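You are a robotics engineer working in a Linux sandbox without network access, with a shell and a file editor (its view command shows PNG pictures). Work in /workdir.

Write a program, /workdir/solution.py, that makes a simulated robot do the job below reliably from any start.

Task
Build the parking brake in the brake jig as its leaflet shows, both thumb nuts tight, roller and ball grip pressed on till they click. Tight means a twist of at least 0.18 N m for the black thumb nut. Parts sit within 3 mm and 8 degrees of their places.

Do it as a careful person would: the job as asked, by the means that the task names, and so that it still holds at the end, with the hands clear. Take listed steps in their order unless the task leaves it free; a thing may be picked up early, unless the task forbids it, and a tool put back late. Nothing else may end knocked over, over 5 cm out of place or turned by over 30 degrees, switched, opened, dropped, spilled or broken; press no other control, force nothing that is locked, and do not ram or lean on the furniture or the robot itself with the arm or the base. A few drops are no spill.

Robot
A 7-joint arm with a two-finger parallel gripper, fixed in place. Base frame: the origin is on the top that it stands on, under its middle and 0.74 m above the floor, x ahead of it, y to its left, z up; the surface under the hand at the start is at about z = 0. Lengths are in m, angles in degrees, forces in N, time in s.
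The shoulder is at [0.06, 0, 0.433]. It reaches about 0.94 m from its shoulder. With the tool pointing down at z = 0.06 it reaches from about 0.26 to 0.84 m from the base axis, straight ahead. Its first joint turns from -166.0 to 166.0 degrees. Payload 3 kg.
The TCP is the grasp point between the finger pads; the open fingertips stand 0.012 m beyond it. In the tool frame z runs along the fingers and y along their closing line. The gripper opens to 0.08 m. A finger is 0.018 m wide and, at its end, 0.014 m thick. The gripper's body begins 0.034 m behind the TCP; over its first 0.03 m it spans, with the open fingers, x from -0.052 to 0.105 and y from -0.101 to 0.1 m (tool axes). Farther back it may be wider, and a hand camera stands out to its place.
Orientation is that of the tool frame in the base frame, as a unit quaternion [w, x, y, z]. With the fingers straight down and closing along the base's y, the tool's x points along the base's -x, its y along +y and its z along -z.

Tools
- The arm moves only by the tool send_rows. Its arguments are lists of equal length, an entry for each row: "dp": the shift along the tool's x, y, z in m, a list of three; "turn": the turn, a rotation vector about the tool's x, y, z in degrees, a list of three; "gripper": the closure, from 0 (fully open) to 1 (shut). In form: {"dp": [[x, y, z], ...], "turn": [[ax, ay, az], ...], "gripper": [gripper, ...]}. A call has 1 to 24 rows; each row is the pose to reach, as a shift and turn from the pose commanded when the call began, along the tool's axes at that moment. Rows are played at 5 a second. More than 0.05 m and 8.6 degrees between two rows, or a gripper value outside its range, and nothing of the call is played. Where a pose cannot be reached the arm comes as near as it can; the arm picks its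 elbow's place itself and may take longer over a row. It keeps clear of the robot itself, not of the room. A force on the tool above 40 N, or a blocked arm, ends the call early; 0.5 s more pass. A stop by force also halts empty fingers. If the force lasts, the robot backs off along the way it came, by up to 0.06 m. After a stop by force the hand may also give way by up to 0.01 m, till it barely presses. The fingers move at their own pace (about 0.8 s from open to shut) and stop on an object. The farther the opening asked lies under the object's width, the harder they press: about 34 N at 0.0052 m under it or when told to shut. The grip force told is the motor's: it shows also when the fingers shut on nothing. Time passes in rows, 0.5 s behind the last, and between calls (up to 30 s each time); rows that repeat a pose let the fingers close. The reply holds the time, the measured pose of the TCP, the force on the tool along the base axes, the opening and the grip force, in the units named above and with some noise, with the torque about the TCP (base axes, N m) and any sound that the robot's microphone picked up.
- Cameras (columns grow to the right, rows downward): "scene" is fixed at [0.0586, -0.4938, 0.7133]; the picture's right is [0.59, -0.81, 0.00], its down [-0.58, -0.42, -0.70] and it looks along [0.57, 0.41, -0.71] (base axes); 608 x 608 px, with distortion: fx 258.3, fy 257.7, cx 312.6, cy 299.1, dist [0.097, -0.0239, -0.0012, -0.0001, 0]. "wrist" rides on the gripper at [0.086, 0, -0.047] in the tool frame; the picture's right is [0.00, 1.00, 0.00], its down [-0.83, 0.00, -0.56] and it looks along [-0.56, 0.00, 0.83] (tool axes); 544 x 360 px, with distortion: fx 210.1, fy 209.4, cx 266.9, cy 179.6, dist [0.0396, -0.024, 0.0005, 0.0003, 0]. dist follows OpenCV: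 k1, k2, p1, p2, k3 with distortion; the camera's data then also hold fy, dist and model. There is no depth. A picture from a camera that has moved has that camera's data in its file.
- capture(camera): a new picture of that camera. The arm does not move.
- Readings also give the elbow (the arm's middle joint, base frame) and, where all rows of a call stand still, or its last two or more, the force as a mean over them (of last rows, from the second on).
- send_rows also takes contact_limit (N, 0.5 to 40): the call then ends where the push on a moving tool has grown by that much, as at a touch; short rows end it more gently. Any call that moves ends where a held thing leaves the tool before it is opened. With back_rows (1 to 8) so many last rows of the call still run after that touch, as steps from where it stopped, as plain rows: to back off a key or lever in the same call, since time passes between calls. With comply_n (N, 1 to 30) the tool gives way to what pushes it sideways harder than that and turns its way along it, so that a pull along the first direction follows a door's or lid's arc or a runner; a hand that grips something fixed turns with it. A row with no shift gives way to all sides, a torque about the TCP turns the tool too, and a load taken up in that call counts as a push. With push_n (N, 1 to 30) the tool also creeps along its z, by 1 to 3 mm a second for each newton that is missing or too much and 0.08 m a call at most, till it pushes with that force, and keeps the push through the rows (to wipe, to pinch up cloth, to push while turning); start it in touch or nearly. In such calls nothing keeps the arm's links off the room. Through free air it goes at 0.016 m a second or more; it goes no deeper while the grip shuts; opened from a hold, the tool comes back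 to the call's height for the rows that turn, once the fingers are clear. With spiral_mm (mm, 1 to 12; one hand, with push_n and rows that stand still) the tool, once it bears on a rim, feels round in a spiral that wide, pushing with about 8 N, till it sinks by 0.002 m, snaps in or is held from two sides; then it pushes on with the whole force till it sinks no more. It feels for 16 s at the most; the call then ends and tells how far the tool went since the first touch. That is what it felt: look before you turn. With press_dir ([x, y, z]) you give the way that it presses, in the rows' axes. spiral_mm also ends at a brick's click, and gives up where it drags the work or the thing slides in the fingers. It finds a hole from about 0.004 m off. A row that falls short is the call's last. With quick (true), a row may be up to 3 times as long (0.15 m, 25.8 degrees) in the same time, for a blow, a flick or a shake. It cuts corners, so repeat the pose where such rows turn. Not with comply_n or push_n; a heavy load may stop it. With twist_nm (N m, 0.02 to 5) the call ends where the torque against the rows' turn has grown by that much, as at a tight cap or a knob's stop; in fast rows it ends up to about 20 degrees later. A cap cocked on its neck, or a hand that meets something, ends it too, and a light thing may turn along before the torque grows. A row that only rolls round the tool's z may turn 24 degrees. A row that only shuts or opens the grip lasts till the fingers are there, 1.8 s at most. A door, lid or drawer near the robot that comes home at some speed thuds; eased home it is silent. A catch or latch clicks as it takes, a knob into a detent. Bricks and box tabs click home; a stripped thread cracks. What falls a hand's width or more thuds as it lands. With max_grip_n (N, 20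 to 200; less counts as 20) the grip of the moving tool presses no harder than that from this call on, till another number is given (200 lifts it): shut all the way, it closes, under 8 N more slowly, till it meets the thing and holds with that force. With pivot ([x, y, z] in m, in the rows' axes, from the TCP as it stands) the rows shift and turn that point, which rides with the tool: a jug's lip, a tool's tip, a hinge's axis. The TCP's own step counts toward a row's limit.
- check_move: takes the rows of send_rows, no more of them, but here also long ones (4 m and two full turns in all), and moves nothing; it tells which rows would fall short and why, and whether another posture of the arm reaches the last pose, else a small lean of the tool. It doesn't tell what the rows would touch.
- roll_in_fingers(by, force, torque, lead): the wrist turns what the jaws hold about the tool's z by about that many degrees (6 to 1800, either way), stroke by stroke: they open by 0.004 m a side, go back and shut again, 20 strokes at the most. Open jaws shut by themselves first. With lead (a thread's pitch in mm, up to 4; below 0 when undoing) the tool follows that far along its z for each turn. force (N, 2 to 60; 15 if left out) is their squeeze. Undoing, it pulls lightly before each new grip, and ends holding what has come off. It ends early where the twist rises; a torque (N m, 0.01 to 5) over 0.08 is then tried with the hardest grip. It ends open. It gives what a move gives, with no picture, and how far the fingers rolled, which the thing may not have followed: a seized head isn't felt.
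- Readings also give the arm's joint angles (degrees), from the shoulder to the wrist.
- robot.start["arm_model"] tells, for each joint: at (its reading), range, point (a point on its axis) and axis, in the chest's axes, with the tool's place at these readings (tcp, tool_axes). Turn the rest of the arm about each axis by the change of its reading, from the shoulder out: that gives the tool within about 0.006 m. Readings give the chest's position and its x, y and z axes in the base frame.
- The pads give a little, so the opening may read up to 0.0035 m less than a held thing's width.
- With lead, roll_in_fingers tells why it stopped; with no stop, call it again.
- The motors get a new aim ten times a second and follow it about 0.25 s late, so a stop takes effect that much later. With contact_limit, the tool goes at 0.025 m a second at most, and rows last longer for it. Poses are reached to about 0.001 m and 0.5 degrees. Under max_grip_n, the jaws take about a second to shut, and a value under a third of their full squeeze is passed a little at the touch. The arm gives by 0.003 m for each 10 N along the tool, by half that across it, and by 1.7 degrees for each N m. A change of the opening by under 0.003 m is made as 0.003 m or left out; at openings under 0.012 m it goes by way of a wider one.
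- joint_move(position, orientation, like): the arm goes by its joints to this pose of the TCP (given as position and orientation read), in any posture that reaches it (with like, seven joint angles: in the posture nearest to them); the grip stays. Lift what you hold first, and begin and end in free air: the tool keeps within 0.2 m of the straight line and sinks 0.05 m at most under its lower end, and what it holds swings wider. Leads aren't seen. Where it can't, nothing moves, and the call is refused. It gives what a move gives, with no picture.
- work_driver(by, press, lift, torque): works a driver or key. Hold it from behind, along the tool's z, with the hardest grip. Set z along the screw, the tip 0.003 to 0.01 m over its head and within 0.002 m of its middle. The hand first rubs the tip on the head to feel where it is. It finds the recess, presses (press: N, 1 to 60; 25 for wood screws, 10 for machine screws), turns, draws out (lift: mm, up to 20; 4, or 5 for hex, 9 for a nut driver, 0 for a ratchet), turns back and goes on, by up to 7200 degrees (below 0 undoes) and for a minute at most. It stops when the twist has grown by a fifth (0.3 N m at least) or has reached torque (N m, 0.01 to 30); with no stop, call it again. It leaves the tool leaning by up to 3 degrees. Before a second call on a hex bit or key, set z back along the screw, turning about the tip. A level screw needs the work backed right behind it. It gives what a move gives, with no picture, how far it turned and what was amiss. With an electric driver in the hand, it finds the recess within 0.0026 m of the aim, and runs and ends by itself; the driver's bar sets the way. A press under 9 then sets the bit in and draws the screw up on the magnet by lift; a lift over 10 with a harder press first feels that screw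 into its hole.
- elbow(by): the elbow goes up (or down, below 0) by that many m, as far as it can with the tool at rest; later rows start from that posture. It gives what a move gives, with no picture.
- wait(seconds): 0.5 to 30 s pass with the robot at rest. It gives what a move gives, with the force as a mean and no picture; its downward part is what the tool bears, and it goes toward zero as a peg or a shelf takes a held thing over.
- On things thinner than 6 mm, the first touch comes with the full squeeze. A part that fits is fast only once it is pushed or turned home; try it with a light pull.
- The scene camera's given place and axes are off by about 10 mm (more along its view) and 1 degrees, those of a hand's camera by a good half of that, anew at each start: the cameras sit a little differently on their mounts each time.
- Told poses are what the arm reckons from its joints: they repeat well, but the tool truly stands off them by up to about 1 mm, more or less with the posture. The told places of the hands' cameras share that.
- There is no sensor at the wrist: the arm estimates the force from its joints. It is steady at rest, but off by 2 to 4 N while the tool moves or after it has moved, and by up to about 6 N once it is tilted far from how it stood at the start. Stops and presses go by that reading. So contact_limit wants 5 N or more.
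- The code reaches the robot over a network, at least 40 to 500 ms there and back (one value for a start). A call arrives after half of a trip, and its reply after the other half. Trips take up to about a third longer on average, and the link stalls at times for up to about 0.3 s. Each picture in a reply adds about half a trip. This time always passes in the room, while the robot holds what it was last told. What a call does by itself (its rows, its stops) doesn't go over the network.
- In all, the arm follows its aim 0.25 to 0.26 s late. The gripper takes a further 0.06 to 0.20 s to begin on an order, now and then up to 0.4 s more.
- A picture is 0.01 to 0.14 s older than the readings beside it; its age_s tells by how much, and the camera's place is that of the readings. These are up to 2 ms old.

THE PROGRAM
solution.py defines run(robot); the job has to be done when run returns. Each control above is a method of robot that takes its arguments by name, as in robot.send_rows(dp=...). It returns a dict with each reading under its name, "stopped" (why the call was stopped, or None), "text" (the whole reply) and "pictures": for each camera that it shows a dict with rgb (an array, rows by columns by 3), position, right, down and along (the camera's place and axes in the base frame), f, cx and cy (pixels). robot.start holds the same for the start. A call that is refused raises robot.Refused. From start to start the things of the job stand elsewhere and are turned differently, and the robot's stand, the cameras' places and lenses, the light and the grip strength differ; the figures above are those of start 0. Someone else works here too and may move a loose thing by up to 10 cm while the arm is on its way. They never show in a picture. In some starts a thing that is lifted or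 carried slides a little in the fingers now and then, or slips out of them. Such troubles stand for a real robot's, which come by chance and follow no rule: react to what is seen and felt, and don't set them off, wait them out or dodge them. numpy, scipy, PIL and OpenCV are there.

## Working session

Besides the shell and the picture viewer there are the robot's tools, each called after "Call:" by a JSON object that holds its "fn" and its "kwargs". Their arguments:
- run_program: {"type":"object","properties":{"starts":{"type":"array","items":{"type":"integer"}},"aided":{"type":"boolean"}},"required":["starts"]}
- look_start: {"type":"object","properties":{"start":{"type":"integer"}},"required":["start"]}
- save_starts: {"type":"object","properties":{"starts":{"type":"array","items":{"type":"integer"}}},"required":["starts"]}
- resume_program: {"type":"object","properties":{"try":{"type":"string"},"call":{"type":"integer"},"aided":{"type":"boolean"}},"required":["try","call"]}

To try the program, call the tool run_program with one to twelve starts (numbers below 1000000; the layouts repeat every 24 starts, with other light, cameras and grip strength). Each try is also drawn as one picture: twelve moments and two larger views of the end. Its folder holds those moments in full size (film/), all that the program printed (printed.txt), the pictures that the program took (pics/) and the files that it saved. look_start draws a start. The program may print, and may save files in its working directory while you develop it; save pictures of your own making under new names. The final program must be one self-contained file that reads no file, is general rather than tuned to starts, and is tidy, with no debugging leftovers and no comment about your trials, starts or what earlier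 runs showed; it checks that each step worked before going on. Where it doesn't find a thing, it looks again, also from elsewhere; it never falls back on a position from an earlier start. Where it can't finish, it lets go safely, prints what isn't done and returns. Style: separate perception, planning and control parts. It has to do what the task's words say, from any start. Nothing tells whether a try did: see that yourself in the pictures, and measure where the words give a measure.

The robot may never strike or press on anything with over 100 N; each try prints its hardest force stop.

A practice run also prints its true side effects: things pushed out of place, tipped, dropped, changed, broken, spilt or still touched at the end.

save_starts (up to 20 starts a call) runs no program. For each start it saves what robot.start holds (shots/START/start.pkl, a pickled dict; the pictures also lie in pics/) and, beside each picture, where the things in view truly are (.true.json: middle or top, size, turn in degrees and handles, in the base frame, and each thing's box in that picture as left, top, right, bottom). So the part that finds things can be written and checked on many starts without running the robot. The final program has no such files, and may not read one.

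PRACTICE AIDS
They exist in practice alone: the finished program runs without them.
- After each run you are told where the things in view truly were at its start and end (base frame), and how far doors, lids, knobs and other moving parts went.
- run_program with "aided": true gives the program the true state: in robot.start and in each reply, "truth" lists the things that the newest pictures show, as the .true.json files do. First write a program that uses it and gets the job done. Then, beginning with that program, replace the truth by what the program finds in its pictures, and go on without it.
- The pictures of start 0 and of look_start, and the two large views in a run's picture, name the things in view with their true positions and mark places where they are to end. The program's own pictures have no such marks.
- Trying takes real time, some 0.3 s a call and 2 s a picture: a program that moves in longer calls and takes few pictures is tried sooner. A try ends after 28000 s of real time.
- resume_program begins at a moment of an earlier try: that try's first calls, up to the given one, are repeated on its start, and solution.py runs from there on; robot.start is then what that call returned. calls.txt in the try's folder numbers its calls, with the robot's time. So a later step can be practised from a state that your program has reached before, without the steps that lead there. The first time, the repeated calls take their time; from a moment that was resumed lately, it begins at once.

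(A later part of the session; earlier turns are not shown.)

```bash
cd /workdir; cat src/c3_world.py src/c4_checks.py src/d1_kinematics.py src/d2_room.py
```

```text
class Thing:
    """One thing in the scene, as last seen. Its pose is None while it is lost."""

    def __init__(self, name):
        self.name, self.kind, self.pose, self.built = name, KINDS[name], None, False

    @property
    def body(self):
        return self.kind.body

    @property
    def centre(self):
        return apply(self.pose, self.body.centre)


class World:
    """What is known of the scene."""
    PART_NAMES = ('link', 'cover', 'collar', 'collar', 'lever', 'ball grip', 'bush', 'bush', 'mount', 'roller',
                  'thumb nut', 'thumb nut', 'shoe arm')

    def __init__(self):
        self.jig, self.leaflet = Thing('jig'), Thing('leaflet')
        self.boards = [Thing('first board'), Thing('second board')]
        self.parts = [Thing(name) for name in self.PART_NAMES]

    def shapes(self, without=()):
        """All known things as (body, pose)."""
        things = [self.jig, self.leaflet] + self.boards + self.parts
        shapes = [(thing.body, thing.pose) for thing in things if thing.pose is not None and thing not in without]
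        return shapes + [(STAND, np.eye(4))] + ([] if self.jig.pose is None else [(FIXTURES, self.jig.pose)])

    def assembly(self):
        return [self.jig] + [part for part in self.parts if part.built]

    def built(self, name):
        return [part for part in self.parts if part.built and part.name == name]

    def loose(self):
        return [part for part in self.parts if not part.built and part.pose is not None]

    def lying_on(self, part):
        """The loose parts that reach over this one."""
        def covers(other):
            points = apply(other.pose, other.body.surface)
            points = points[np.linalg.norm((points - part.centre)[:, :2], axis=1) < part.body.radius]
            return any(np.any(part.body.distance(apply(inverse(part.pose), points - drop * EZ)) < -1 * MM)
                       for drop in np.arange(5, 30, 4) * MM)
        return [other for other in self.loose() if other is not part and covers(other)]

    def on_jig(self):
        """The loose parts that reach over the jig's plate."""
        return [part for part in self.loose()
                if JIG_PLATE.distance(apply(inverse(self.jig.pose) @ part.pose, part.body.surface) * (1, 1, 0)
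                                      + 7 * MM * EZ).min() < 0]


# ======================================================================================================================
# Perception: checks on things that are known already
# ======================================================================================================================

def has_gone(part, views, known):
    """Whether the views show the part's place, and nothing of its colour there."""
    points, shares = apply(part.pose, part.kind.inside), []
    for view in views:
        shown = view.sees(points, known)
        if shown.mean() > 0.6 and np.linalg.norm(view.eye - part.centre) < 0.36:
            shares.append(sample(view.likeness(part.kind.material), view.project(points[shown])[0][None]).mean())
    return bool(shares) and max(shares) < 0.2


def bore_signs(frame, views, known):
    """For the roller's foot and its top: how much darker the end's middle is than its rim, or None if it isn't seen."""
    circle, signs = np.array([turn(EZ, angle) @ EX for angle in range(0, 360, 15)]), []
    for height, outward in ((0, -frame[:3, 2]), (ROLLER.corners[:, 2].max(), frame[:3, 2])):
        middle, rim = (apply(frame, np.vstack([circle * r * MM + height * EZ for r in radii])) for radii in ((1, 2.5), (7.2, 8.6)))
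        seen = [view for view in views if angle_between(view.eye - middle[0], outward) < 56
                and np.linalg.norm(view.eye - middle[0]) < 0.26 and view.sees(middle, known).all()]
        greys = [[np.median(sample(view.image.mean(2), view.project(points)[0][None])) + 2 for points in (rim, middle)]
                 for view in seen]
        signs.append(max(np.log(light / dark) for light, dark in greys) if greys else None)
    return signs


def bare_bench(views, jig):
    """Points in front of the jig round which the views show nothing but the bench."""
    cell = 0.01
    grid = np.stack(np.meshgrid(np.arange(-0.55, 0.5, cell), np.arange(-0.42, -0.07, cell)), -1)
    points = apply(jig, np.dstack([grid, np.zeros(grid.shape[:2])])) * (1, 1, 0)
    bare = np.pad(Evidence(views, 'bench')(points) > 0.5, 1).astype(np.uint8)
    room = cv2.distanceTransform(bare, cv2.DIST_L2, 3)[1:-1, 1:-1] * cell
    return points[(room > 0.035) & (grid[..., 1] > -0.33)]


def seen_shift(things, view, others, play):
    """How things that stand fast seem to be moved in a view, the arm's reckoning being a little off: a fit."""
    return Fit([(thing.body, thing.pose) for thing in things], [view], others,
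               (play, play, play / 2, play / 0.3, play / 0.3, play / 0.1), play=0.01 * MM)


def seen_in_hand(kind, view, held_at, sure):
    """The fit of a part between the fingers, from where it was last; unless that is sure, it may have slid or swung."""
    def fit(slide, swing, slack):
        start = view.tool @ nudged(held_at, np.r_[slide[0], 0, slide[1], 0, swing, 0], 0.003 * EZ)
        return Fit([(kind.body, start)], [view], (), np.array([1.5, 1, 0.7, 8, 12, 8]) * MM * slack,
                   axes=view.tool[:3, :3], centre=apply(view.tool, 0.003 * EZ), play=0.01 * MM)

    stayed = fit((0, 0), 0, 1 if sure else 3)
    moved = max((fit((x * MM, z * MM), swing, 5) for x, z in ((0, 0), (0, 4), (0, 8), (-4, 0), (4, 2))
                 for swing in (0, -0.2, 0.2)), key=lambda found: found.share)
    return moved if moved.share > 1.12 * stayed.share + 0.02 else stayed


# ======================================================================================================================
# Planning: the arm's kinematics
# ======================================================================================================================

class Kinematics:
    """The seven-joint arm. Joint angles are those of the readings."""
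    LINKS = ((0, 0.0, 0), (0, 0, -90), (0, 0.316, 90), (0.0825, 0, 90), (-0.0825, 0.384, -90), (0, 0, 90),
             (0.088, 0, 90))
    SIGNS = np.array([1, 1, 1, -1, 1, -1, 1])
    ZEROS = np.array([0, 0, 0, 0, 0, 180, 45])
    TOOL = flat_pose(0, 0, 0.2072, 135)
    POSTURE_WEIGHTS = np.array([0.05, 0, 0.8, 0, 0.6, 0, 0.02])
    # Spheres (link, x, y, z, radius) round the elbow, the forearm and the wrist.
    SPHERES = np.array([
        (3, 0, 0, 0.05, 0.06), (3, 0, 0, -0.05, 0.06), (3, -0.08, 0.08, 0, 0.06), (4, 0, 0, -0.23, 0.058),
        (4, 0, 0.045, -0.18, 0.045), (4, 0, 0.08, -0.12, 0.035), (4, 0, 0.085, -0.06, 0.038), (4, 0, 0.08, 0, 0.052),
        (4, 0, 0.03, 0, 0.052), (5, 0, 0, 0.005, 0.052), (5, 0.088, 0.04, 0, 0.048), (5, 0.088, -0.015, 0, 0.048),
        (6, 0, 0, 0.075, 0.046), (6, 0.035, 0.035, 0.083, 0.026), (6, 0.05, 0.05, 0.083, 0.022)])

    def __init__(self, start):
        model = start['arm_model']
        self.shoulder = np.array(start['chest position']) + model['point'][0]
        self.low, self.high = np.array(model['range']).T

    def frames(self, joints):
        """The frames of the seven links and of the tool, for one or many sets of joint angles."""
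        angles = np.radians(np.asarray(joints) * self.SIGNS + self.ZEROS)
        frame, frames = pose(self.shoulder), []
        for k, (reach, rise, twist) in enumerate(self.LINKS):
            spin = np.zeros(angles.shape[:-1] + (4, 4))
            spin[..., 0, 0] = spin[..., 1, 1] = np.cos(angles[..., k])
            spin[..., 1, 0] = np.sin(angles[..., k])
            spin[..., 0, 1] = -spin[..., 1, 0]
            spin[..., 2, 2], spin[..., 3, 3], spin[..., 2, 3] = 1, 1, rise
            c, s = np.cos(np.radians(twist)), np.sin(np.radians(twist))
            frame = frame @ np.array([[1, 0, 0, reach], [0, c, -s, 0], [0, s, c, 0], [0, 0, 0, 1]]) @ spin
            frames.append(frame)
        return np.stack(frames + [frame @ self.TOOL], -3)

    def tool(self, joints):
        return self.frames(joints)[..., 7, :, :]

    def spheres(self, joints):
        frames = self.frames(joints)[..., self.SPHERES[:, 0].astype(int), :, :]
        return np.einsum('...ij,...j->...i', frames[..., :3, :3], self.SPHERES[:, 1:4]) + frames[..., :3, 3]

    def awkwardness(self, joints):
        """How far postures are from an upright elbow and a straight wrist, and how near to a joint's end."""
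        room = np.minimum(joints - self.low, self.high - joints)
        cost = (np.sum(self.POSTURE_WEIGHTS * (joints / 60) ** 2, -1) + np.sum(np.maximum(0, 1 - room / 14) ** 2, -1) * 1.5
                + np.maximum(0, 1 - joints[..., 3] / 50) ** 2 * 4)
        return np.where(room.min(-1) > 2.5, cost, np.inf)

    def solve(self, tools, wrists):
        """For each tool pose and each of its angles of the last joint, the four postures (not numbers if none)."""
        def spun(axis, angles):
            return Rotation.from_rotvec(np.nan_to_num(angles).reshape(-1, 1) * axis).as_matrix().reshape(angles.shape + (3, 3))

        def times(rotations, vectors):
            return np.einsum('...ij,...j->...i', rotations, vectors)

        upper, fore = -0.0825 - 0.316j, -0.0825 + 0.384j
        q7 = np.radians(wrists + self.ZEROS[6])[..., None]
        sixth = (tools[:, :3, :3] @ self.TOOL[:3, :3].T)[:, None, None] @ spun(-EZ, q7) @ turn(EX, -90)
        flange = tools[:, :3, 3] - self.TOOL[2, 3] * tools[:, :3, 2]
        back = times(sixth.swapaxes(-1, -2), (self.shoulder - flange)[:, None, None]) + 0.088 * EX
        with np.errstate(invalid='ignore'):
            bend = np.arccos((abs(upper) ** 2 + abs(fore) ** 2 - np.sum(back ** 2, -1)) / (2 * abs(upper * fore)))
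            q4 = bend + np.angle(upper) - np.angle(fore)
            chord = upper * np.exp(-1j * q4) - fore
            rise = np.arcsin(chord.imag / np.hypot(back[..., 0], back[..., 1]))
        q6 = np.concatenate([rise, np.pi - rise], -1) - np.arctan2(back[..., 1], back[..., 0])
        back = times(spun(EZ, q6), back) * np.sign(chord.real)[..., None]
        q5 = np.arctan2(back[..., 2], back[..., 0])
        third = sixth @ spun(-EZ, q6) @ spun(-EY, q5) @ spun(-EZ, q4) @ turn(EX, -90)
        q1, q3 = np.arctan2(third[..., 1, 2], third[..., 0, 2]), np.arctan2(third[..., 2, 1], -third[..., 2, 0])
        q2 = np.arccos(np.clip(third[..., 2, 2], -1, 1))
        angles = np.concatenate([np.stack(np.broadcast_arrays(q1 + half, sign * q2, q3 + half, q4, q5, q6, q7), -1)
                                 for half, sign in ((0, 1), (np.pi, -1))], -2)
        joints, middle = (np.degrees(angles) - self.ZEROS) * self.SIGNS, (self.low + self.high) / 2
        return ((joints - middle + 180) % 360 - 180 + middle).reshape(len(tools), -1, 7)

    def solve_near(self, tool, joints, spread):
        """The easy posture for a tool pose that is nearest to the joint angles, or None."""
        postures = self.solve(tool[None], joints[6] + np.linspace(-spread, spread, 41)[None])[0]
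        costs = np.nan_to_num(np.sum((postures - joints) ** 2, 1), nan=np.inf) / (30 * spread) + self.awkwardness(postures)
        return postures[costs.argmin()] if costs.min() < np.inf else None


# ======================================================================================================================
# Planning: room for the hand, and ways through it
# ======================================================================================================================

class Room:
    """How much room the hand, the arm and a held part have among some things (body, pose) and over the bench."""
    PALM_MARGIN, ARM_MARGIN, PLENTY = 3 * MM, 8 * MM, 0.03

    def __init__(self, things, floor=0.0):
        self.things, self.floor = things, floor
        self.large = [(solid, inverse(frame)) for body, frame in things for solid in body.solids if solid.large]
        self.points = np.vstack([apply(frame, body.surface) for body, frame in things])
        self.tree = cKDTree(self.points)

    def from_large(self, points, near=0.06):
        """The distance of points from the bench and from the large solids."""
        room, flat = points[..., 2] - self.floor, points.reshape(-1, 3)
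        middle = (flat.min(0) + flat.max(0)) / 2
        for solid, back in self.large:
            if solid.distance(apply(back, middle)) < np.linalg.norm(flat.max(0) - middle) + near:
                room = np.minimum(room, solid.distance(apply(back, points)))
        return room

    def for_points(self, points):
        return np.minimum(self.from_large(points), self.tree.query(points, distance_upper_bound=0.12)[0])

    def for_hand(self, tools, gaps):
        gaps = np.broadcast_to(gaps, len(tools))
        batches = [self._for_hand(tools[k:k + 100], gaps[k:k + 100]) for k in range(0, len(tools), 100)]
        return np.concatenate(batches or [[]])

    def _for_hand(self, tools, gaps):
        axes, places = tools[:, :3, :3], tools[:, None, :3, 3]
        tips = FINGER.corners + gaps[:, None, None] / 2 * EY
        tips = np.concatenate([tips, tips * (1, -1, 1)], 1) @ axes.transpose(0, 2, 1) + places
        palms = PALM.corners @ axes.transpose(0, 2, 1) + places
        room = np.minimum(self.from_large(tips).min(1), self.from_large(palms).min(1) - self.PALM_MARGIN)
        corners = np.concatenate([tips, palms], 1).reshape(-1, 3)
        near = np.all((self.points > corners.min(0) - self.PLENTY) & (self.points < corners.max(0) + self.PLENTY), 1)
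        return np.minimum(room, hand_distance((self.points[near] - places) @ axes, gaps, self.PALM_MARGIN))

    def for_arm(self, kinematics, joints):
        return (self.for_points(kinematics.spheres(joints)) - kinematics.SPHERES[:, 4]).min(-1) - self.ARM_MARGIN

    def for_part(self, body, frames):
        points = body.surface[::1 + len(body.surface) // 150]
        return self.for_points(points @ frames[:, :3, :3].transpose(0, 2, 1) + frames[:, None, :3, 3]).min(1)


def hand_distance(points, gaps, palm_margin):
    """How near sets of points, each in the frame of its tool, come to the hand; up to Room.PLENTY."""
    room = np.full(len(points), Room.PLENTY)
    points = points.astype(np.float32)
    points[..., 1] = np.abs(points[..., 1])
    for body, shifts, margin in ((FINGER, gaps / 2, 0), (PALM, 0 * gaps, palm_margin)):
        for solid in body.solids:
            low, high = solid.corners.min(0) - Room.PLENTY, solid.corners.max(0) + Room.PLENTY
            rows, columns = np.nonzero((points[..., 2] > low[2]) & (points[..., 2] < high[2])
                                       & (points[..., 0] > low[0]) & (points[..., 0] < high[0])
                                       & (points[..., 1] < high[1] + shifts[:, None]))
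            np.minimum.at(room, rows, solid.distance(points[rows, columns] - shifts[rows, None] * EY) - margin)
    return room


class Pilot:
    """Plans the arm's postures, its ways and its viewpoints."""
    TRAVEL_WEIGHTS = np.array([1.0, 1.0, 0.7, 0.7, 0.5, 0.5, 0.35]) / 90

    def __init__(self, start):
        self.kinematics = Kinematics(start)

    def travel(self, a, b):
        return np.linalg.norm((a - b) * self.TRAVEL_WEIGHTS, axis=-1)

    def postures(self, room, tools, rise=0.0):
        """Joint angles for tool poses, and their awkwardness; infinite where the arm can't get there. They are chosen
        so that the tool can also rise from there."""
        def rated(wrists):
            postures = kinematics.solve(tools, wrists)
            costs = kinematics.awkwardness(postures)
            if rise:
                costs = (costs + np.minimum(kinematics.awkwardness(kinematics.solve(shifted(tools, rise * EZ), wrists)), 8)) / 2
            return postures, costs

        kinematics, rows = self.kinematics, np.arange(len(tools))
        if not len(tools):
            return np.zeros((0, 7)), np.zeros(0)
        coarse = rated(np.tile(np.arange(kinematics.low[6] + 4, kinematics.high[6], 9), (len(tools), 1)))
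        fine = rated(np.nan_to_num(coarse[0][rows, coarse[1].argmin(1), 6:]) + np.array([-4.5, -3, -1.5, 1.5, 3, 4.5]))
        postures, costs = (np.concatenate(pair, 1) for pair in zip(coarse, fine))
        joints, best = np.zeros((len(tools), 7)), np.full(len(tools), np.inf)
        for column in np.argsort(costs, 1).T[[0, 6, 9, 12, 15]]:
            open_ = np.flatnonzero((best == np.inf) & (costs[rows, column] < np.inf))
            if len(open_):
                open_ = open_[room.for_arm(kinematics, postures[open_, column[open_]]) > 0]
                joints[open_], best[open_] = postures[open_, column[open_]], costs[open_, column[open_]]
        return joints, best

    def follow(self, room, joints, tools):
        """The posture after the tool has gone through these poses, or None if the arm can't follow."""
        for tool in tools:
            before, joints = joints, self.kinematics.solve_near(tool, joints, 3)
            if joints is None or np.abs(joints - before).max() > 25 or room.for_arm(self.kinematics, joints) < 0:
                return None
        return joints

    def way_is_free(self, room, way, gap, load):
        """Whether even turns of the joints from posture to posture keep clear; near its ends, the way may be as tight
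        as they are."""
        joints = np.vstack([np.linspace(a, b, 4 + int(np.abs(b - a).max() / 2.5)) for a, b in zip(way, way[1:])])
        tools = self.kinematics.tool(joints)
        free = np.minimum(room.for_hand(tools, gap), room.for_arm(self.kinematics, joints))
        if load:
            free = np.minimum(free, room.for_part(load[0], tools @ load[1]))
        gone = np.cumsum(np.r_[0, np.linalg.norm(np.diff(tools[:, :3, 3], axis=0), axis=1) + 1 * MM])
        wanted = np.minimum(free[0] + 0.1 * gone, free[-1] + 0.1 * (gone[-1] - gone)) - 1 * MM
        return np.all(free >= np.minimum(wanted, 0.018))

    def route(self, room, start, goal, gap, load=None):
        """Postures that lead from start to goal; load is a held body with its pose in the tool."""
        def raised(joints, rise):
            tool = self.kinematics.tool(joints)
            outward = (tool[:3, 3] - self.kinematics.shoulder) * (1, 1, 0)
            inward = np.clip(0.5 - np.linalg.norm(outward), -0.5 * rise, rise) * unit(outward)
            return self.kinematics.solve_near(shifted(tool, rise * EZ + inward), joints, 40)

        def ways():
            yield [goal]
            for rise in (0.04, 0.09, 0.16, 0.25):
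                first, middle, last = raised(start, rise), raised((start + goal) / 2, 1.2 * rise), raised(goal, rise)
                yield from ([middle, goal], [first, goal], [last, goal], [first, last, goal], [first, middle, last, goal])

        return next((way for way in ways() if all(joints is not None for joints in way)
                     and self.way_is_free(room, [start] + way, gap, load)), None)

    def viewpoints(self, room, target, distances, leans, gap):
        """Postures in which the camera looks at the target, leaning so far from the vertical: joints, eyes, costs."""
        aim = CAMERA[:3, :3] @ unit((0, -0.12, 1))
        choices = list(itertools.product(range(len(distances)), range(len(leans)), range(0, 360, 30)))
        axes = np.array([turn(EZ, yaw) @ DOWN @ turn(EY, angle_between(aim, EZ) - leans[k]) for _, k, yaw in choices])
        eyes = target - np.array([distances[k] for k, _, _ in choices])[:, None] * (axes @ aim)
        tools = np.array([pose(eye - rotation @ CAMERA[:3, 3], rotation) for eye, rotation in zip(eyes, axes)])
        free = room.for_hand(tools, gap) > 0.018
        joints, costs = self.postures(room, tools[free])
        costs += np.array([0.6 * near + 0.35 * lean for near, lean, _ in choices])[free]
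        return joints[costs < np.inf], eyes[free][costs < np.inf], costs[costs < np.inf]
```

```bash
cd /workdir; cat src/d3_grips.py src/d4_seats.py src/e1_arm.py
```

```text
# ======================================================================================================================
# Planning: grips, and where to take and put a part
# ======================================================================================================================

# Where a part can be held: the place (mm), the closing line, the width there (mm) and what speaks against it.
SITES = {
    'mount': [((40, 32.45, 22), EY, 36.3, 0), ((47, 43, 25), EX, 32, 1.5), ((47, 40, 16.9), EZ, 33.8, 2),
              ((16, 0, 3.75), EY, 28.4, 2)],
    'bush': [((0, 0, 9), EY, 12.1, 0), ((0, 0, 13), EY, 12.1, 0.3), ((0, 0, 1.6), EY, 20, 2)],
    'lever': [((x, 0, 5), EY, 17.8, cost) for x, cost in ((-21, 0), (-32, 0.3), (-45, 0.8), (-60, 1.5), (20, 1))]
    + [((-35, 0, 4.95), EZ, 9.9, 1), ((-96.2, 0, 18), EX, 7, 3)],
    'shoe arm': [((x, 0, 5), EY, 18, cost) for x, cost in ((21, 0), (31, 0.3), (43, 0.8), (55, 1.5))]
    + [((24, 0, 4.95), EZ, 9.9, 1)] + [((73, 0, 33), turn(EZ, yaw) @ EX, 9.7, 2) for yaw in range(0, 180, 30)],
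    'link': [((x, 0, 3.4), EY, 16, cost) for x, cost in ((23.6, 0), (15, 0.1), (8, 0.3), (2, 1))]
    + [((23.6, 0, 3.4), EX, 63.2, 2), ((23.6, 0, 3.4), EZ, 6.8, 1)],
    'collar': [((0, 0, 5.45), EY, 18, 0)],
    'cover': [((x, -8.05, 2.9), EY, 41.9, cost) for x, cost in ((28.3, 0), (25, 0.1), (22.5, 0.3))]
    + [((28.3, -4, 2.9), EZ, 5.8, 1)],
    'thumb nut': [((0, 0, 11), EY, 26, 0)],
    'roller': [((0, 0, z), EY, 22.2, cost) for z, cost in ((23, 0.2), (31, 0), (38, 0.1))],
    'ball grip': [((0, 0, 21.5), EY, 31.4, 0)]}


def lean_of(tools):
    """How far tools lean from pointing straight down."""
    return np.degrees(np.arccos(np.clip(-tools[..., 2, 2], -1, 1)))


class Grips:
    """The ways to hold a sort of part: tool poses in the part's frame, the widths held and costs. A skew grip meets
    the faces at an angle; it serves only to put the part down somewhere better."""
    DEPTHS = np.array([0, 3, 5, 7, 8, 9, 10, 11, 12]) * MM

    def __init__(self, kind):
        rows = [row for site in SITES[kind.name] for row in self._at_site(kind, *site)]
        self.frames, self.widths, self.costs, self.skew = map(np.array, zip(*rows))

    def _at_site(self, kind, place, closing, width, cost):
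        place, width = np.array(place) * MM, width * MM
        x, z = np.meshgrid(*[np.arange(-25, 25.1, 0.7) * MM] * 2)
        plane, rows = np.c_[x.ravel(), 0 * x.ravel(), z.ravel()], []
        upright = align(EY, closing) @ DOWN

        def within(y):
            return plane[kind.body.distance(place + (plane + y * EY) @ upright.T) < 0]

        faces = [within(side * (width / 2 - 0.4 * MM)) for side in (1, -1)]
        bulges = np.vstack([within(side * (width / 2 + 0.7 * MM)) for side in (1, -1)])
        for tilt, depth in itertools.product(range(0, 360, 10), self.DEPTHS):
            def on_pad(points, margin, back):
                local = points @ turn(EY, tilt) + depth * EZ
                return np.sum((np.abs(local[:, 0]) < 8.5 * MM + margin) & (local[:, 2] < 11.5 * MM + margin)
                              & (local[:, 2] > -back))

            if not on_pad(bulges, 1.3 * MM, 1):
                rows.append((upright @ turn(EY, tilt), depth, min(on_pad(face, 0, 5.5 * MM) for face in faces)))
        most = max(area for *_, area in rows)
        for (axes, depth, area), roll in itertools.product(rows, [0] if kind.round else [0, -15, 15, -30, 30]):
            for half_turn in [0] if kind.round else [0, 180]:
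                if area > 0.3 * most:
                    rotation = axes @ turn(EX, roll) @ turn(EZ, half_turn)
                    yield (pose(place - depth * rotation[:, 2], rotation), width + abs(roll) * 0.12 * MM,
                           cost + 2.5 * (1 - area / most) ** 2 + 20 * abs(depth - 3 * MM) + abs(roll) / 10, roll != 0)


class Reach:
    """A tool pose at a part or a place, the opening of the fingers there, and the way out: its poses, and the arm's
    posture at its end."""

    def __init__(self, tool, gap, way, joints):
        self.tool, self.gap, self.way, self.joints = tool, gap, way, joints


class Planner:
    """Chooses how to take a part and how to put it on its seat or aside."""
    RISE, LET_GO, SNUG = 0.055, 5 * MM, 0.7 * MM
    LEAN_LIMITS = ((62, 42, 16), (50, 35, 12), (40, 28, 8), (25, 20, 4), (0, 0, 0))

    def __init__(self, pilot):
        self.pilot, self.grips = pilot, {name: Grips(KINDS[name]) for name in SITES}

    def rate(self, room, tools, gaps):
        """Costs and postures for the open hand to be at the tool poses; the cost is infinite where it can't."""
        gaps, costs, joints = np.broadcast_to(gaps, len(tools)), np.full(len(tools), np.inf), np.zeros((len(tools), 7))
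        free = np.flatnonzero(room.for_hand(tools, gaps) > self.SNUG)
        above = room.for_hand(shifted(tools[free], 4 * MM * EZ), gaps[free])
        joints[free], costs[free] = self.pilot.postures(room, tools[free], self.RISE)
        costs[free] = 0.7 * costs[free] + 3 * ramp(above, 4.5 * MM, 0) ** 2 + (lean_of(tools[free]) / 45) ** 2
        return costs, joints

    def ways_out(self, tool):
        low = shifted(tool, 0.012 * EZ)
        yield [shifted(tool, self.RISE * EZ)]
        yield [low, shifted(low, -self.RISE * tool[:3, 2])]
        for angle in (0, 45, -45, 90, -90):
            aside = shifted(low, 0.04 * turn(EZ, angle) @ unit(tool[:3, 3] * (1, 1, 0)))
            yield [low, aside, shifted(aside, self.RISE * EZ)]

    def reach(self, room, tool, gap, joints, ways, load=None):
        """The first of the ways that is free for the hand, the arm and a load (the room above it, the room round it,
        its body, its pose in the tool)."""
        for way in ways:
            tools = np.array([blend(a, b, share) for a, b in zip([tool] + way, way)
                              for share in np.linspace(0, 1, 2 + int(apart(a, b)[0] / 0.006))[1:]])
            if room.for_hand(tools, gap).min() < self.SNUG:
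                continue
            if load and load[len(way) > 1].for_part(load[2], tools[1:] @ load[3]).min() < 1 * MM:
                continue
            top = self.pilot.follow(room, joints, list(tools[2::3]) + way[-1:])
            if top is not None:
                return Reach(tool, gap, way, top)
        return None

    def seatings(self, room, kind, seat, grips, widths):
        """For each grip: the cost of the best way to set the part on its seat, with the tool's pose, the posture and
        the height above the seat at which the hand has to let go."""
        tools = kind.likenesses(seat.pose)[::2 if kind.round else 1, None] @ grips
        best = [(np.inf, None, None, 0)] * len(grips)
        for short in (0, 2 * MM, 4 * MM):
            wanted = (lean_of(tools) <= seat.lean) & [cost > 600 * short + 0.5 for cost, *_ in best]
            index, chosen = np.nonzero(wanted)[1], shifted(tools[wanted], short * EZ)
            costs, joints = self.rate(room, chosen, widths[index] + self.LET_GO)
            costs += 600 * short + (lean_of(chosen) / 15) ** 2 + seat.wrist_cost * ((joints[:, 6] + 45) / 90) ** 2
            for k, *option in zip(index, costs, chosen, joints):
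                best[k] = min(best[k], (*option, short), key=lambda entry: entry[0])
        return best

    def set_downs(self, body, grips, width):
        """Tool orientations that set the part down on the bench as nearly upright as the hand allows, with their costs."""
        ups, costs, best = grips[:, 2, :3], np.full(len(grips), np.inf), np.zeros((len(grips), 3, 3))
        pitch, roll = np.degrees(np.arctan2(ups[:, 0], -ups[:, 2])), np.degrees(np.arcsin(np.clip(ups[:, 1], -1, 1)))
        tips = FINGER.corners + (width + self.LET_GO) / 2 * EY
        tips, corners = np.vstack([tips, tips * (1, -1, 1)]), body.corners[::3]
        for ahead, back, side in self.LEAN_LIMITS:
            p, r = np.radians(np.clip(pitch, -back, ahead)), np.radians(np.clip(roll, -side, side))
            up = np.c_[np.sin(p) * np.cos(r), np.sin(r), -np.cos(p) * np.cos(r)]
            own_up = np.einsum('nij,nj->ni', grips[:, :3, :3], up)
            bottom = (own_up @ corners.T).min(1)
            lowest = np.minimum((up @ tips.T).min(1), (up @ PALM.corners.T).min(1) - Room.PALM_MARGIN)
            tilt, lean = (np.degrees(np.arccos(np.clip(value, -1, 1))) for value in (np.sum(up * ups, 1), -up[:, 2]))
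            cost = (ramp(tilt, 2, 16) * (7 + 150 * (own_up @ body.centre - bottom)) + 7 * ramp(tilt, 100, 125)
                    + tilt / 40 + (lean / 40) ** 2)
            better = (lowest + np.sum(own_up * grips[:, :3, 3], 1) - bottom > 1.3 * MM) & (cost < costs)
            across = unit(np.cross(up, EX))
            costs[better], best[better] = cost[better], np.stack([np.cross(across, up), across, up], 1)[better]
        return costs, best

    def taking(self, world, part, seat, joints):
        """The best way to take a part, for its seat if it can go straight there: the reach and the width held."""
        grips, room, others = self.grips[part.name], Room(world.shapes()), Room(world.shapes([part]))
        overhead = Room(world.shapes(world.parts + world.boards + [world.jig]))
        frames = part.kind.likenesses(part.pose)
        for skew, spare in ((False, 9 * MM), (False, 5 * MM), (True, 9 * MM)):
            tools = frames[:, None] @ grips.frames
            wanted = (lean_of(tools) < 62) & (np.abs(tools[..., 2, 1]) < 0.45) & (grips.skew == skew) & (tools[..., 2, 3] > 0.008)
            index, tools = np.nonzero(wanted)[1], tools[wanted]
            gaps = np.minimum(grips.widths[index] + spare, 0.08)
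            costs, postures = self.rate(room, tools, gaps)
            used = np.unique(index[costs < np.inf])
            if not len(used):
                continue
            onward = np.full(len(grips.frames), np.inf)
            onward[used] = 6 + self.set_downs(part.body, grips.frames[used], grips.widths[used].max())[0]
            if seat and not skew:
                direct = self.seatings(others, part.kind, seat, grips.frames[used], grips.widths[used])
                onward[used] = np.minimum(onward[used], [cost for cost, *_ in direct])
            costs += grips.costs[index] + onward[index] + 0.2 * self.pilot.travel(postures, joints)
            for k in np.argsort(costs)[:min(40, np.sum(costs < np.inf))]:
                load = overhead, others, part.body, inverse(tools[k]) @ part.pose
                reach = self.reach(room, tools[k], gaps[k], postures[k], self.ways_out(tools[k]), load)
                if reach and self.pilot.route(room, joints, reach.joints, gaps[k]):
                    reach.cost = costs[k]
                    return reach, grips.widths[index[k]]
        return None, 0

    def seating(self, room, part, seat, held_at, width):
        """The way to put the held part on its seat, and the height above it at which to let go."""
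        cost, tool, joints, short = self.seatings(room, part.kind, seat, inverse(held_at)[None], np.array([width]))[0]
        if cost == np.inf:
            return None, 0
        above = shifted(tool, (seat.entry + 0.02 - short) * EZ)
        return self.reach(room, tool, width + self.LET_GO, joints, [[above]]), short

    def parking(self, room, part, held_at, width, spots, joints):
        """The way to put the held part down on one of the spots of bare bench."""
        axes = self.set_downs(part.body, inverse(held_at)[None], width)[1][0]
        spare = room.tree.query(spots)[0] - part.body.radius
        bearing = np.abs(np.linalg.norm(spots[:, :2], axis=1) - 0.5)
        worth = 4 * ramp(spare, 0.06, 0.01) + (bearing / 0.12) ** 2 + 2 * np.linalg.norm(spots - part.centre, axis=1)
        for spot in spots[np.argsort(worth)[:np.sum(spare > 0.01)]][:60:3]:
            tools = np.array([pose(rotation=turn(EZ, yaw) @ axes) for yaw in range(0, 360, 30)])
            for tool in tools:
                frame = tool @ held_at
                tool[:3, 3] = spot - np.r_[apply(frame, part.body.centre)[:2], apply(frame, part.body.corners)[:, 2].min()]
            costs, postures = self.rate(room, tools, width + self.LET_GO)
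            costs += 0.5 * self.pilot.travel(postures, joints)
            for k in np.argsort(costs)[:np.sum(costs < np.inf)]:
                reach = self.reach(room, tools[k], width + self.LET_GO, postures[k], self.ways_out(tools[k]))
                if reach and self.pilot.route(room, joints, reach.joints, width, (part.body, held_at)):
                    return reach
        return None


class Seat:
    """Where a part of some kind goes, what bears it there, how far above that it meets its pins, and how far the
    tool may lean as it puts it there."""

    def __init__(self, name, frame, bearers, entry, lean=25):
        self.name, self.pose, self.bearers, self.entry, self.lean = name, frame, bearers, entry * MM, lean
        self.wrist_cost = 1.0 if name == 'thumb nut' else 0.0


def point_on(thing, x, y, z):
    return apply(thing.pose, np.array([x, y, z]) * MM)


def level_pose(origin, towards):
    return flat_pose(*origin, np.degrees(np.arctan2(*(towards - origin)[1::-1])))


def seats(world):
    """The leaflet's steps in their order. Each seat is worked out from where the parts before it really sit."""
    def on_stud(stud, height, towards=None):
        origin = point_on(mount, stud, 0, height)
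        return pose(origin, mount.pose[:3, :3]) if towards is None else level_pose(origin, point_on(jig, *towards, 0))

    jig, studs = world.jig, (0, STUD_PITCH)
    yield Seat('mount', jig.pose @ flat_pose(-8.3 * MM, 4.55 * MM, 14 * MM), [jig], 9.4)
    mount, = world.built('mount')
    for stud in studs:
        yield Seat('bush', on_stud(stud, 7.5), [mount], 42.5)
    bushes = sorted(world.built('bush'), key=lambda bush: np.linalg.norm(bush.centre - mount.pose[:3, 3]))
    yield Seat('lever', on_stud(0, 10.7, (-64.35, 51.95)) @ flat_pose(0, 0, 0, 180), [mount, bushes[0]], 39.3)
    yield Seat('shoe arm', on_stud(STUD_PITCH, 10.7, (58.15, -52.65)), [mount, bushes[1]], 39.3)
    (lever,), (shoe_arm,) = world.built('lever'), world.built('shoe arm')
    first, second = point_on(lever, 28.3, 0, 9.9), point_on(shoe_arm, 40.6, 0, 9.9)
    yield Seat('link', level_pose((first + second) / 2, second) @ flat_pose(-LINK_PITCH / 2 * MM, 0, 0),
               [lever, shoe_arm], 10.7)
    for stud in studs:
        yield Seat('collar', on_stud(stud, 21.1), [mount], 28.9)
    yield Seat('cover', on_stud(0, 32), [mount], 18)
    for stud in studs:
        yield Seat('thumb nut', on_stud(stud, 37.8), [mount] + world.built('cover'), 12.2, lean=6)
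    yield Seat('roller', pose(point_on(shoe_arm, 73, 0, 9.9)), [shoe_arm], 36.4, lean=12)
    yield Seat('ball grip', pose(point_on(lever, -96.2, 0, 9.9)), [lever], 14.5, lean=12)


# ======================================================================================================================
# Control: the arm
# ======================================================================================================================

class Arm:
    """The robot's calls in terms of poses."""
    FULL_GAP = 0.08

    def __init__(self, robot):
        self.robot, self.reading, self.closure = robot, robot.start, 1 - robot.start['finger_gap'] / self.FULL_GAP

    @property
    def tool(self):
        w, x, y, z = self.reading['orientation']
        return pose(self.reading['position'], Rotation.from_quat([x, y, z, w]).as_matrix())

    @property
    def joints(self):
        return np.array(self.reading['joint angles'])

    @property
    def gap(self):
        return self.reading['finger_gap']

    @property
    def force(self):
        return np.array(self.reading['force'])

    def call(self, name, **arguments):
        try:
            self.reading = getattr(self.robot, name)(**arguments)
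        except self.robot.Refused as refusal:
            raise Trouble(f'the robot refused a move ({refusal})') from refusal
        return self.reading

    def picture(self):
        return self.robot.capture(camera='wrist')['pictures']['wrist']

    def rest(self, seconds=0.5):
        return self.call('wait', seconds=seconds)

    def rows(self, tools, **options):
        """Plays up to 24 poses of the tool; tells whether the call was stopped."""
        steps = inverse(self.tool) @ np.asarray(tools)
        return bool(self.call('send_rows', dp=steps[:, :3, 3].tolist(), turn=turn_vector(steps[:, :3, :3]).tolist(),
                              gripper=[self.closure] * len(steps), **options)['stopped'])

    def line(self, target, step=0.015, **options):
        """Moves the tool along a straight line, step by step; tells whether it was stopped on the way."""
        while True:
            start = self.tool
            distance, angle = apart(start, target)
            count = int(np.ceil(max(distance / step, angle / 5, 1)))
            if self.rows([blend(start, target, k / count) for k in range(1, min(count, 24) + 1)], **options):
                return True
            if count <= 24:
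                return False
            if apart(self.tool, start)[0] < 6 * step and apart(self.tool, start)[1] < 30:
                return True

    def set_gap(self, gap):
        self.closure = float(np.clip(1 - gap / self.FULL_GAP, 0, 1))
        self.rows([self.tool])

    def swing(self, tool, joints):
        x, y, z, w = Rotation.from_matrix(tool[:3, :3]).as_quat().tolist()
        if self.call('joint_move', position=tool[:3, 3].tolist(), orientation=[w, x, y, z], like=joints.tolist())['stopped']:
            raise Trouble('the arm was stopped on its way')

    def ease(self):
        """Gives way until the tool hardly presses any more."""
        if np.linalg.norm(self.force) > 3:
            self.rows([shifted(self.tool, self.force * (0.15 * MM, 0.15 * MM, 0.25 * MM))])
```

```bash
cd /workdir; cat src/f1_eyes.py src/f2_hands.py src/g_job.py
```

```text
# ======================================================================================================================
# Control: moving about and looking
# ======================================================================================================================

class Station:
    """The robot at its bench: it moves about safely and keeps the world up to date from its pictures."""
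    BENCH = (-0.52, 0.47), (-0.4, 0.32)
    CLOSE = (0.18, 0.21, 0.25), (30, 40, 20, 5)
    SURE, DOUBTFUL = 0.38, 0.17

    def __init__(self, robot):
        self.arm, self.pilot, self.world = Arm(robot), Pilot(robot.start), World()
        self.bench, self.mounting, self.spots = None, np.eye(4), None
        self.held, self.held_at = None, None

    def room(self, *without, floor=0.0):
        return Room(self.world.shapes(without + (self.held,)), floor)

    def go(self, joints, room=None):
        """Takes the arm to a posture; tells whether there was a free way."""
        load = self.held and (self.held.body, self.held_at)
        way = self.pilot.route(room or self.room(), self.arm.joints, joints, self.arm.gap, load)
        for goal in way or ():
            start = self.arm.joints
            count = int(np.ceil(max(self.pilot.travel(start, goal) / 0.9, 1)))
            for posture in np.linspace(start, goal, count + 1)[1:]:
                self.arm.swing(self.pilot.kinematics.tool(posture), posture)
        return way is not None

    def view(self):
        self.arm.rest()
        picture = self.arm.picture()
        if self.bench is None:
            self.bench = bench_colour(picture['rgb'])
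        view = View(picture, self.bench, self.mounting)
        view.hand = fingers(view.tool, self.arm.gap)
        return view

    def look(self, target, distances, leans, count=1, earlier=(), subject=None, side=None):
        """Up to count views of the target, from directions well apart or else from the side given. Where there is
        a subject, it has to show."""
        room, views = self.room(floor=0.06), []
        joints, eyes, costs = self.pilot.viewpoints(room, target, distances, leans, self.arm.gap)
        if side is not None:
            costs += 40 * (1 - unit(eyes - target) @ side)
        points = target[None] if subject is None else apply(subject.pose, subject.kind.inside[:20])
        for body, frame in self.world.shapes([subject] + (self.world.parts if subject is None else [])):
            for k, eye in enumerate(eyes):
                local = apply(inverse(frame), points), apply(inverse(frame), eye)
                if (subject or body in (STAND, FIXTURES, LEAFLET)) and body.may_block(*local):
                    costs[k] += 5 * body.blocks(*local).mean()
        while len(views) < count and np.any(costs < np.inf):
            alike = sum(np.maximum(0, 1 - np.linalg.norm(unit(eyes - target) - unit(view.eye - target), axis=1) / 0.9)
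                        for view in [*earlier, *views])
            best = np.argmin(costs + 0.5 * self.pilot.travel(joints, self.arm.joints) + 10 * alike)
            costs[best] = np.inf
            if self.go(joints[best], room):
                views.append(self.view())
        return views

    def find_jig(self):
        """Finds the jig from high above, then measures it and the hand camera's seat from closer by."""
        world = self.world
        for bearing in (13, -25, 50, -60, 90):
            views = self.look(turn(EZ, bearing) @ (0.43, 0, 0), (0.52,), (0, 8, -8))
            score, frame = find_flat(world.jig.kind, views, (), flat_pose(0, 0, 0, bearing), (0.15, 0.75), (-0.5, 0.5),
                                     (-180, 180), 25000) if views else (0, None)
            if score > 0.45:
                break
        else:
            raise Trouble('the jig was not found')
        world.jig.pose = frame
        world.leaflet.pose = frame @ flat_pose(-0.04, 0.17, 0)
        views += self.look(frame[:3, 3], (0.24, 0.3), (30, 40, 20), 4)
        views += self.look(frame[:3, 3], (0.22, 0.28), (10, 0), 2, views)
        world.jig.pose, self.mounting = calibrate(views, frame, self.mounting, (8, 6, 4, 3, 2, 2, 1.5, 1, 1, 1))
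        return views

    def survey(self):
        """Views that cover the whole bench round the jig."""
        stops = [(x, y) for y, xs in ((0.13, (-0.36, -0.18, 0, 0.18, 0.36)), (-0.03, (0.36, 0.18, -0.18, -0.36)),
                                      (-0.19, (-0.3, -0.1, 0.1, 0.3))) for x in xs]
        return [view for x, y in stops
                for view in self.look(apply(self.world.jig.pose, (x, y, 0.01)), (0.28, 0.33), (10, 25, 0, 35))]

    def take_stock(self):
        """Finds the jig, the leaflet, the boards and the parts."""
        world = self.world
        views = self.find_jig()[1:] + self.survey()
        self.find_flat(world.leaflet, views, world.jig.pose, (-0.2, 0.12), (0.15, 0.36), (-15, 15))
        for board, xs in zip(world.boards, ((-0.38, -0.15), (0.15, 0.34))):
            self.find_flat(board, views, world.jig.pose, xs, (-0.2, 0.15), (-45, 45))
        self.spots = bare_bench(views, world.jig.pose)
        for part in world.parts:
            self.find(part, views, world.jig.pose, *self.BENCH)

    def find_flat(self, thing, views, frame, xs, ys, yaws):
        known = self.world.shapes([thing])
        score, found = find_flat(thing.kind, views, known, frame, xs, ys, yaws, 1200)
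        if score > 0.35:
            thing.pose = Fit([(thing.body, found)], views, known, FLAT_SLACK).pose

    def close_ups(self, point, views):
        """So many more views of the point that three show it from close by."""
        around = point + 0.02 * np.array([EX, -EX, EY, -EY])
        close = [view for view in views if np.linalg.norm(view.eye - point) < 0.215 and view.sees(around).all()]
        return self.look(point, *self.CLOSE, max(1, 3 - len(close)), close)

    def find(self, part, views, frame, xs, ys):
        """Seeks a part in a region of the frame's plane, adding close views of the likely places to those given."""
        part.pose, known = None, self.world.shapes([part])
        seeds = [seed for _, seed in find_seeds(part.kind, views, known, frame, xs, ys, 3)]
        if part.name == 'collar' and self.world.boards[1].pose is not None:
            seeds += [point_on(self.world.boards[1], -69, y, 23) for y in (-33, -88)]
        guesses, best = [PoseSearch(part.kind, views, known, seed).best() for seed in seeds], None
        for guess in sorted(filter(None, guesses), key=lambda sighting: -sighting.score)[:3]:
            if guess.score > (0.5 * best.score if best else 0.03) and not (best and best.score > self.SURE):
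                centre = apply(guess.pose, part.body.centre)
                views += self.close_ups(centre, views)
                sighting = PoseSearch(part.kind, views, known, centre).best(guess.pose)
                best = max(filter(None, (best, sighting)), key=lambda sighting: sighting.score, default=None)
        return self.accept(part, best)

    def accept(self, part, sighting):
        if sighting is None or sighting.score < self.DOUBTFUL:
            return False
        part.pose = max(sighting.pose @ np.array(part.kind.flips), key=lambda frame: frame[2, 2])
        return True

    def find_again(self, part, near=None):
        """Seeks a part that is not where it was: round that place first, then all over the bench."""
        part.pose = None
        if near is not None:
            views = self.look(near * (1, 1, 0), (0.27, 0.32), (20, 30, 10), 4)
            for board in self.world.boards:
                if board.pose is not None and np.linalg.norm(board.centre - near) < 0.2:
                    self.find_flat(board, views, board.pose, (-0.12, 0.12), (-0.12, 0.12), (-35, 35))
            if self.find(part, views, flat_pose(*near[:2], 0), (-0.17, 0.17), (-0.17, 0.17)):
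                return
        self.find(part, self.survey() + self.look(self.world.jig.centre, (0.26,), (25, 10), 3), self.world.jig.pose, *self.BENCH)

    def inspect(self, part):
        """Looks closely at a loose part and what lies round it, and seeks what has gone."""
        for _ in range(3):
            if part.pose is None:
                break
            views, centre = self.look(part.centre, *self.CLOSE, 3, subject=part), part.centre
            gone = [other for other in self.world.loose() if other is not part
                    and np.linalg.norm(other.centre - centre) < 0.18 and has_gone(other, views, self.world.shapes([other]))]
            there = self.accept(part, PoseSearch(part.kind, views, self.world.shapes([part] + gone), centre).best(part.pose))
            if there and part.name == 'roller':
                self.tell_ends(part, views)
            for other in gone + ([] if there else [part]):
                self.find_again(other, other.centre)
            if there:
                return
        raise Trouble(f'the {part.name} was not found')

    def tell_ends(self, roller, views):
        """Turns the roller's pose round if its bore opens at what was taken for its top."""
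        known = self.world.shapes([roller])
        for end, side in enumerate((-roller.pose[:3, 2], roller.pose[:3, 2])):
            if side[2] > -0.3 and bore_signs(roller.pose, views, known)[end] is None:
                views += self.look(roller.centre, (0.19, 0.22), (55, 45, 20), subject=roller, side=side)
        foot, top = (0.12 if sign is None else sign for sign in bore_signs(roller.pose, views, known))
        if top > foot:
            roller.pose = roller.pose @ nudged(np.eye(4), np.r_[0, 0, 0, np.pi * EX], ROLLER.centre)


# ======================================================================================================================
# Control: handling parts
# ======================================================================================================================

class Handler:
    """Takes parts, and puts them aside or on their seats."""
    TOUCH, HOVER = 7, 3 * MM

    def __init__(self, station):
        self.station, self.arm, self.world = station, station.arm, station.world
        self.planner = Planner(station.pilot)
        self.width = 0.0

    def holds(self):
        return self.arm.gap > self.width - 4.5 * MM

    def feel_to(self, tool, slow=0.015):
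        """Moves the tool there, the last stretch slowly, unless it touches something; tells how far it stayed off."""
        distance = apart(self.arm.tool, tool)[0]
        far = distance > slow + 3 * MM
        if not (far and self.arm.line(blend(tool, self.arm.tool, slow / distance), 4 * MM, contact_limit=self.TOUCH + 2)):
            self.arm.line(tool, 1.5 * MM, contact_limit=self.TOUCH)
        return apart(self.arm.tool, tool)[0]

    def go_in(self, way, tool):
        """Goes back along a way out, to the tool pose; tells how far it stayed off."""
        for stop in way[-2::-1]:
            if self.feel_to(stop, 5 * MM) > 3 * MM:
                return apart(self.arm.tool, tool)[0]
        return self.feel_to(tool)

    def go_out(self, way):
        for stop in way:
            if self.arm.line(stop, 4 * MM, contact_limit=20):
                raise Trouble('the hand caught on something')

    def take(self, part, seat=None):
        """Picks a loose part up, in a grip that suits its seat if there is one."""
        station, arm = self.station, self.arm
        station.inspect(part)
        reach, self.width = self.planner.taking(self.world, part, seat, arm.joints)
        if reach is None:
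            raise Trouble(f'the hand has no room to take the {part.name}')
        arm.set_gap(reach.gap)
        if not station.go(reach.joints):
            raise Trouble(f'there is no free way to the {part.name}')
        view, others = station.view(), self.world.shapes([part])
        seen = Fit([(part.body, part.pose)], [view], others, (3 * MM, 3 * MM, 0.3 * MM, 0.005, 0.005, 0.05), play=0.01 * MM)
        if seen.shown > 0.3 and (seen.share < 0.2 or np.linalg.norm(apply(seen.motion, part.centre) - part.centre) > 4 * MM):
            raise Trouble(f'the {part.name} has moved')
        motion = seen.motion @ arm.tool @ inverse(view.tool)
        way, held_at = motion @ np.array(reach.way), inverse(reach.tool) @ part.pose
        if self.go_in(way, motion @ reach.tool) > 2.5 * MM:
            self.go_out(way)
            raise Trouble(f'the fingers met something beside the {part.name}')
        held_at = inverse(arm.tool) @ motion @ part.pose
        arm.set_gap(0)
        if not self.holds() or arm.gap > self.width + 4 * MM:
            arm.set_gap(reach.gap)
            self.go_out(way)
            raise Trouble(f'the grip on the {part.name} missed')
        station.held, station.held_at = part, held_at
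        self.go_out(way)
        self.see_held(station.view(), angle_between(part.pose[:3, 2], EZ) < 0.5)

    def see_held(self, view, sure=True):
        """Finds how the part lies in the fingers now; gives its pose."""
        station = self.station
        if not self.holds():
            raise Trouble(f'the {station.held.name} slipped out of the fingers')
        seen = seen_in_hand(station.held.kind, view, station.held_at, sure)
        station.held_at = inverse(view.tool) @ seen.pose
        return seen.pose

    def let_go(self, reach):
        station, part = self.station, self.station.held
        self.arm.ease()
        part.pose = self.arm.tool @ station.held_at
        self.arm.set_gap(min(self.width + self.planner.LET_GO, self.arm.FULL_GAP))
        station.held = None
        self.go_out(self.arm.tool @ inverse(reach.tool) @ np.array(reach.way))

    def put_aside(self):
        """Puts the held part down on the bare bench, as nearly upright as can be."""
        station, part = self.station, self.station.held
        reach = self.planner.parking(station.room(), part, station.held_at, self.width, station.spots, self.arm.joints)
        if reach is None or not station.go(reach.joints):
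            raise Trouble(f'there is no place to put the {part.name} down')
        before = station.held_at
        self.see_held(station.view())
        sag = np.subtract(*(apply(reach.tool @ held_at, part.body.corners)[:, 2].min() for held_at in (before, station.held_at)))
        if self.go_in(reach.way, shifted(reach.tool, (sag - 2 * MM) * EZ)) > 8 * MM:
            self.go_out(reach.way)
            station.spots = station.spots[np.linalg.norm((station.spots - reach.tool[:3, 3])[:, :2], axis=1) > 0.06]
            raise Trouble(f'something lies where the {part.name} was to be put down')
        self.let_go(reach)

    def seen_seat(self, seat, view):
        """The seat's pose as a view shows it."""
        others = [(self.station.held.body, view.tool @ self.station.held_at)] if self.station.held else []
        return seen_shift(self.world.assembly(), view, others, 1.5 * MM).motion @ seat.pose

    def line_up(self, seat):
        """Brings the held part just over its pins, by eye; gives the tool's pose for the part to be seated."""
        station, kind = self.station, self.station.held.kind
        for _ in range(5):
            view = station.view()
            held = self.see_held(view)
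            goal = kind.likeness_near(self.seen_seat(seat, view), held)
            seated = goal @ inverse(held) @ view.tool
            hover = shifted(seated, (seat.entry + self.HOVER) * EZ)
            errors = apply(hover @ station.held_at, kind.skin) - apply(held, kind.skin)
            seated, hover = (self.arm.tool @ inverse(view.tool) @ tool for tool in (seated, hover))
            if np.abs(errors[:, :2]).max() < 0.3 * MM and np.abs(errors[:, 2]).max() < 1.5 * MM:
                break
            self.arm.line(hover, 2 * MM, contact_limit=self.TOUCH)
        return seated

    def slide_on(self, seated):
        """Lowers the held part till the tool is there; where it lands on a pin's tip, it feels round for the hole."""
        arm = self.arm
        self.feel_to(shifted(seated, -1.5 * MM * EZ), 0.06)
        for _ in range(3):
            if arm.tool[2, 3] < seated[2, 3] + 2.5 * MM:
                return True
            arm.rows([arm.tool] * 3, push_n=8, spiral_mm=3, press_dir=(-arm.tool[2, :3]).tolist())
        return arm.tool[2, 3] < seated[2, 3] + 2.5 * MM

    def put_on(self, seat):
        """Puts the held part on its seat; tells whether the grip allowed that."""
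        station, part = self.station, self.station.held
        reach, short = self.planner.seating(station.room(), part, seat, station.held_at, self.width)
        if reach is None or not station.go(reach.joints):
            return False
        seated = shifted(self.line_up(seat), short * EZ)
        if not self.slide_on(seated):
            self.go_out(reach.way)
            raise Trouble(f'the {part.name} did not slide onto its seat')
        self.let_go(reach)
        return True


# ======================================================================================================================
# The job
# ======================================================================================================================

class Job:
    """Clears the jig and goes through the leaflet's steps, checking each one and trying again where it failed."""
    TRIES = 4

    def __init__(self, robot):
        self.station = Station(robot)
        self.handler, self.arm, self.world = Handler(self.station), self.station.arm, self.station.world

    def persist(self, step, *arguments):
        """Repeats a step until it tells that it is done."""
        for _ in range(self.TRIES):
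            try:
                if step(*arguments):
                    return
            except Trouble as trouble:
                print(f'Trying again: {trouble}.')
                self.recover()
        raise Trouble('too many tries failed')

    def recover(self):
        """Gets the hand clear after a trouble, and seeks a part that was dropped."""
        station, where = self.station, self.arm.tool
        dropped = station.held if station.held and not self.handler.holds() else None
        if where[2, 3] < 0.13:
            self.arm.line(shifted(where, 0.03 * EZ), 4 * MM, contact_limit=15)
        if dropped:
            station.held = None
            station.find_again(dropped, where[:3, 3])

    def move_aside(self, part):
        if self.station.held is None:
            self.handler.take(next(iter(self.world.lying_on(part)), part))
        moved = self.station.held
        self.handler.put_aside()
        return moved is part

    def next_part(self, name):
        """The part of this name that is easiest to get at."""
        parts = [part for part in self.world.parts if part.name == name and not part.built]
        if self.station.held in parts:
            return self.station.held
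        for part in parts:
            if all(other.pose is None for other in parts):
                self.station.find_again(part)
        return min(parts, key=lambda part: np.inf if part.pose is None else len(self.world.lying_on(part))
                   + abs(np.linalg.norm(part.centre[:2]) - 0.5))

    def build_in(self, seat):
        """One go at bringing a part to its seat; tells whether it sits there now."""
        station, handler, part = self.station, self.handler, self.next_part(seat.name)
        if part.pose is None:
            raise Trouble(f'the {part.name} was not found')
        in_the_way = [other for other in self.world.on_jig() + self.world.lying_on(part) if other is not part]
        if station.held not in (None, part) or (in_the_way and station.held is None):
            self.persist(self.move_aside, station.held or in_the_way[0])
            return self.build_in(seat)
        if station.held is None:
            handler.take(part, seat)
        if not handler.put_on(seat):
            handler.put_aside()
            return False
        return self.check(part, seat)

    def check(self, part, seat):
        """Looks whether the part sits on its seat, and notes just where."""
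        station, known = self.station, self.world.shapes([part])
        views = [station.view()]
        views += station.look(part.centre, (0.17, 0.2), (40, 30, 50), 1 if part.kind.round else 2, views, part)
        for view in views:
            view.pose = inverse(seen_shift(self.world.assembly(), view, [(part.body, part.pose)], 1.5 * MM).motion) @ view.pose
        goal = part.kind.likeness_near(seat.pose, part.pose)
        seen = Sighting(part.kind, goal, views, known)
        if seen.worth < 0.2 or apart(seen.pose, goal)[0] > 2 * MM or angle_between(seen.pose[:3, 2], goal[:3, 2]) > 6:
            raise Trouble(f'the {part.name} does not sit on its seat')
        if not part.kind.round:
            goal = Fit([(part.body, goal)], views, known, (1 * MM, 1 * MM, 1e-6, 1e-6, 1e-6, 0.02), play=0.2 * MM).pose
        part.pose, part.built = max(goal @ np.array(part.kind.flips), key=lambda frame: frame[2, 2]), True
        return True

    def do(self):
        self.station.take_stock()
        for seat in seats(self.world):
            self.persist(self.build_in, seat)
```

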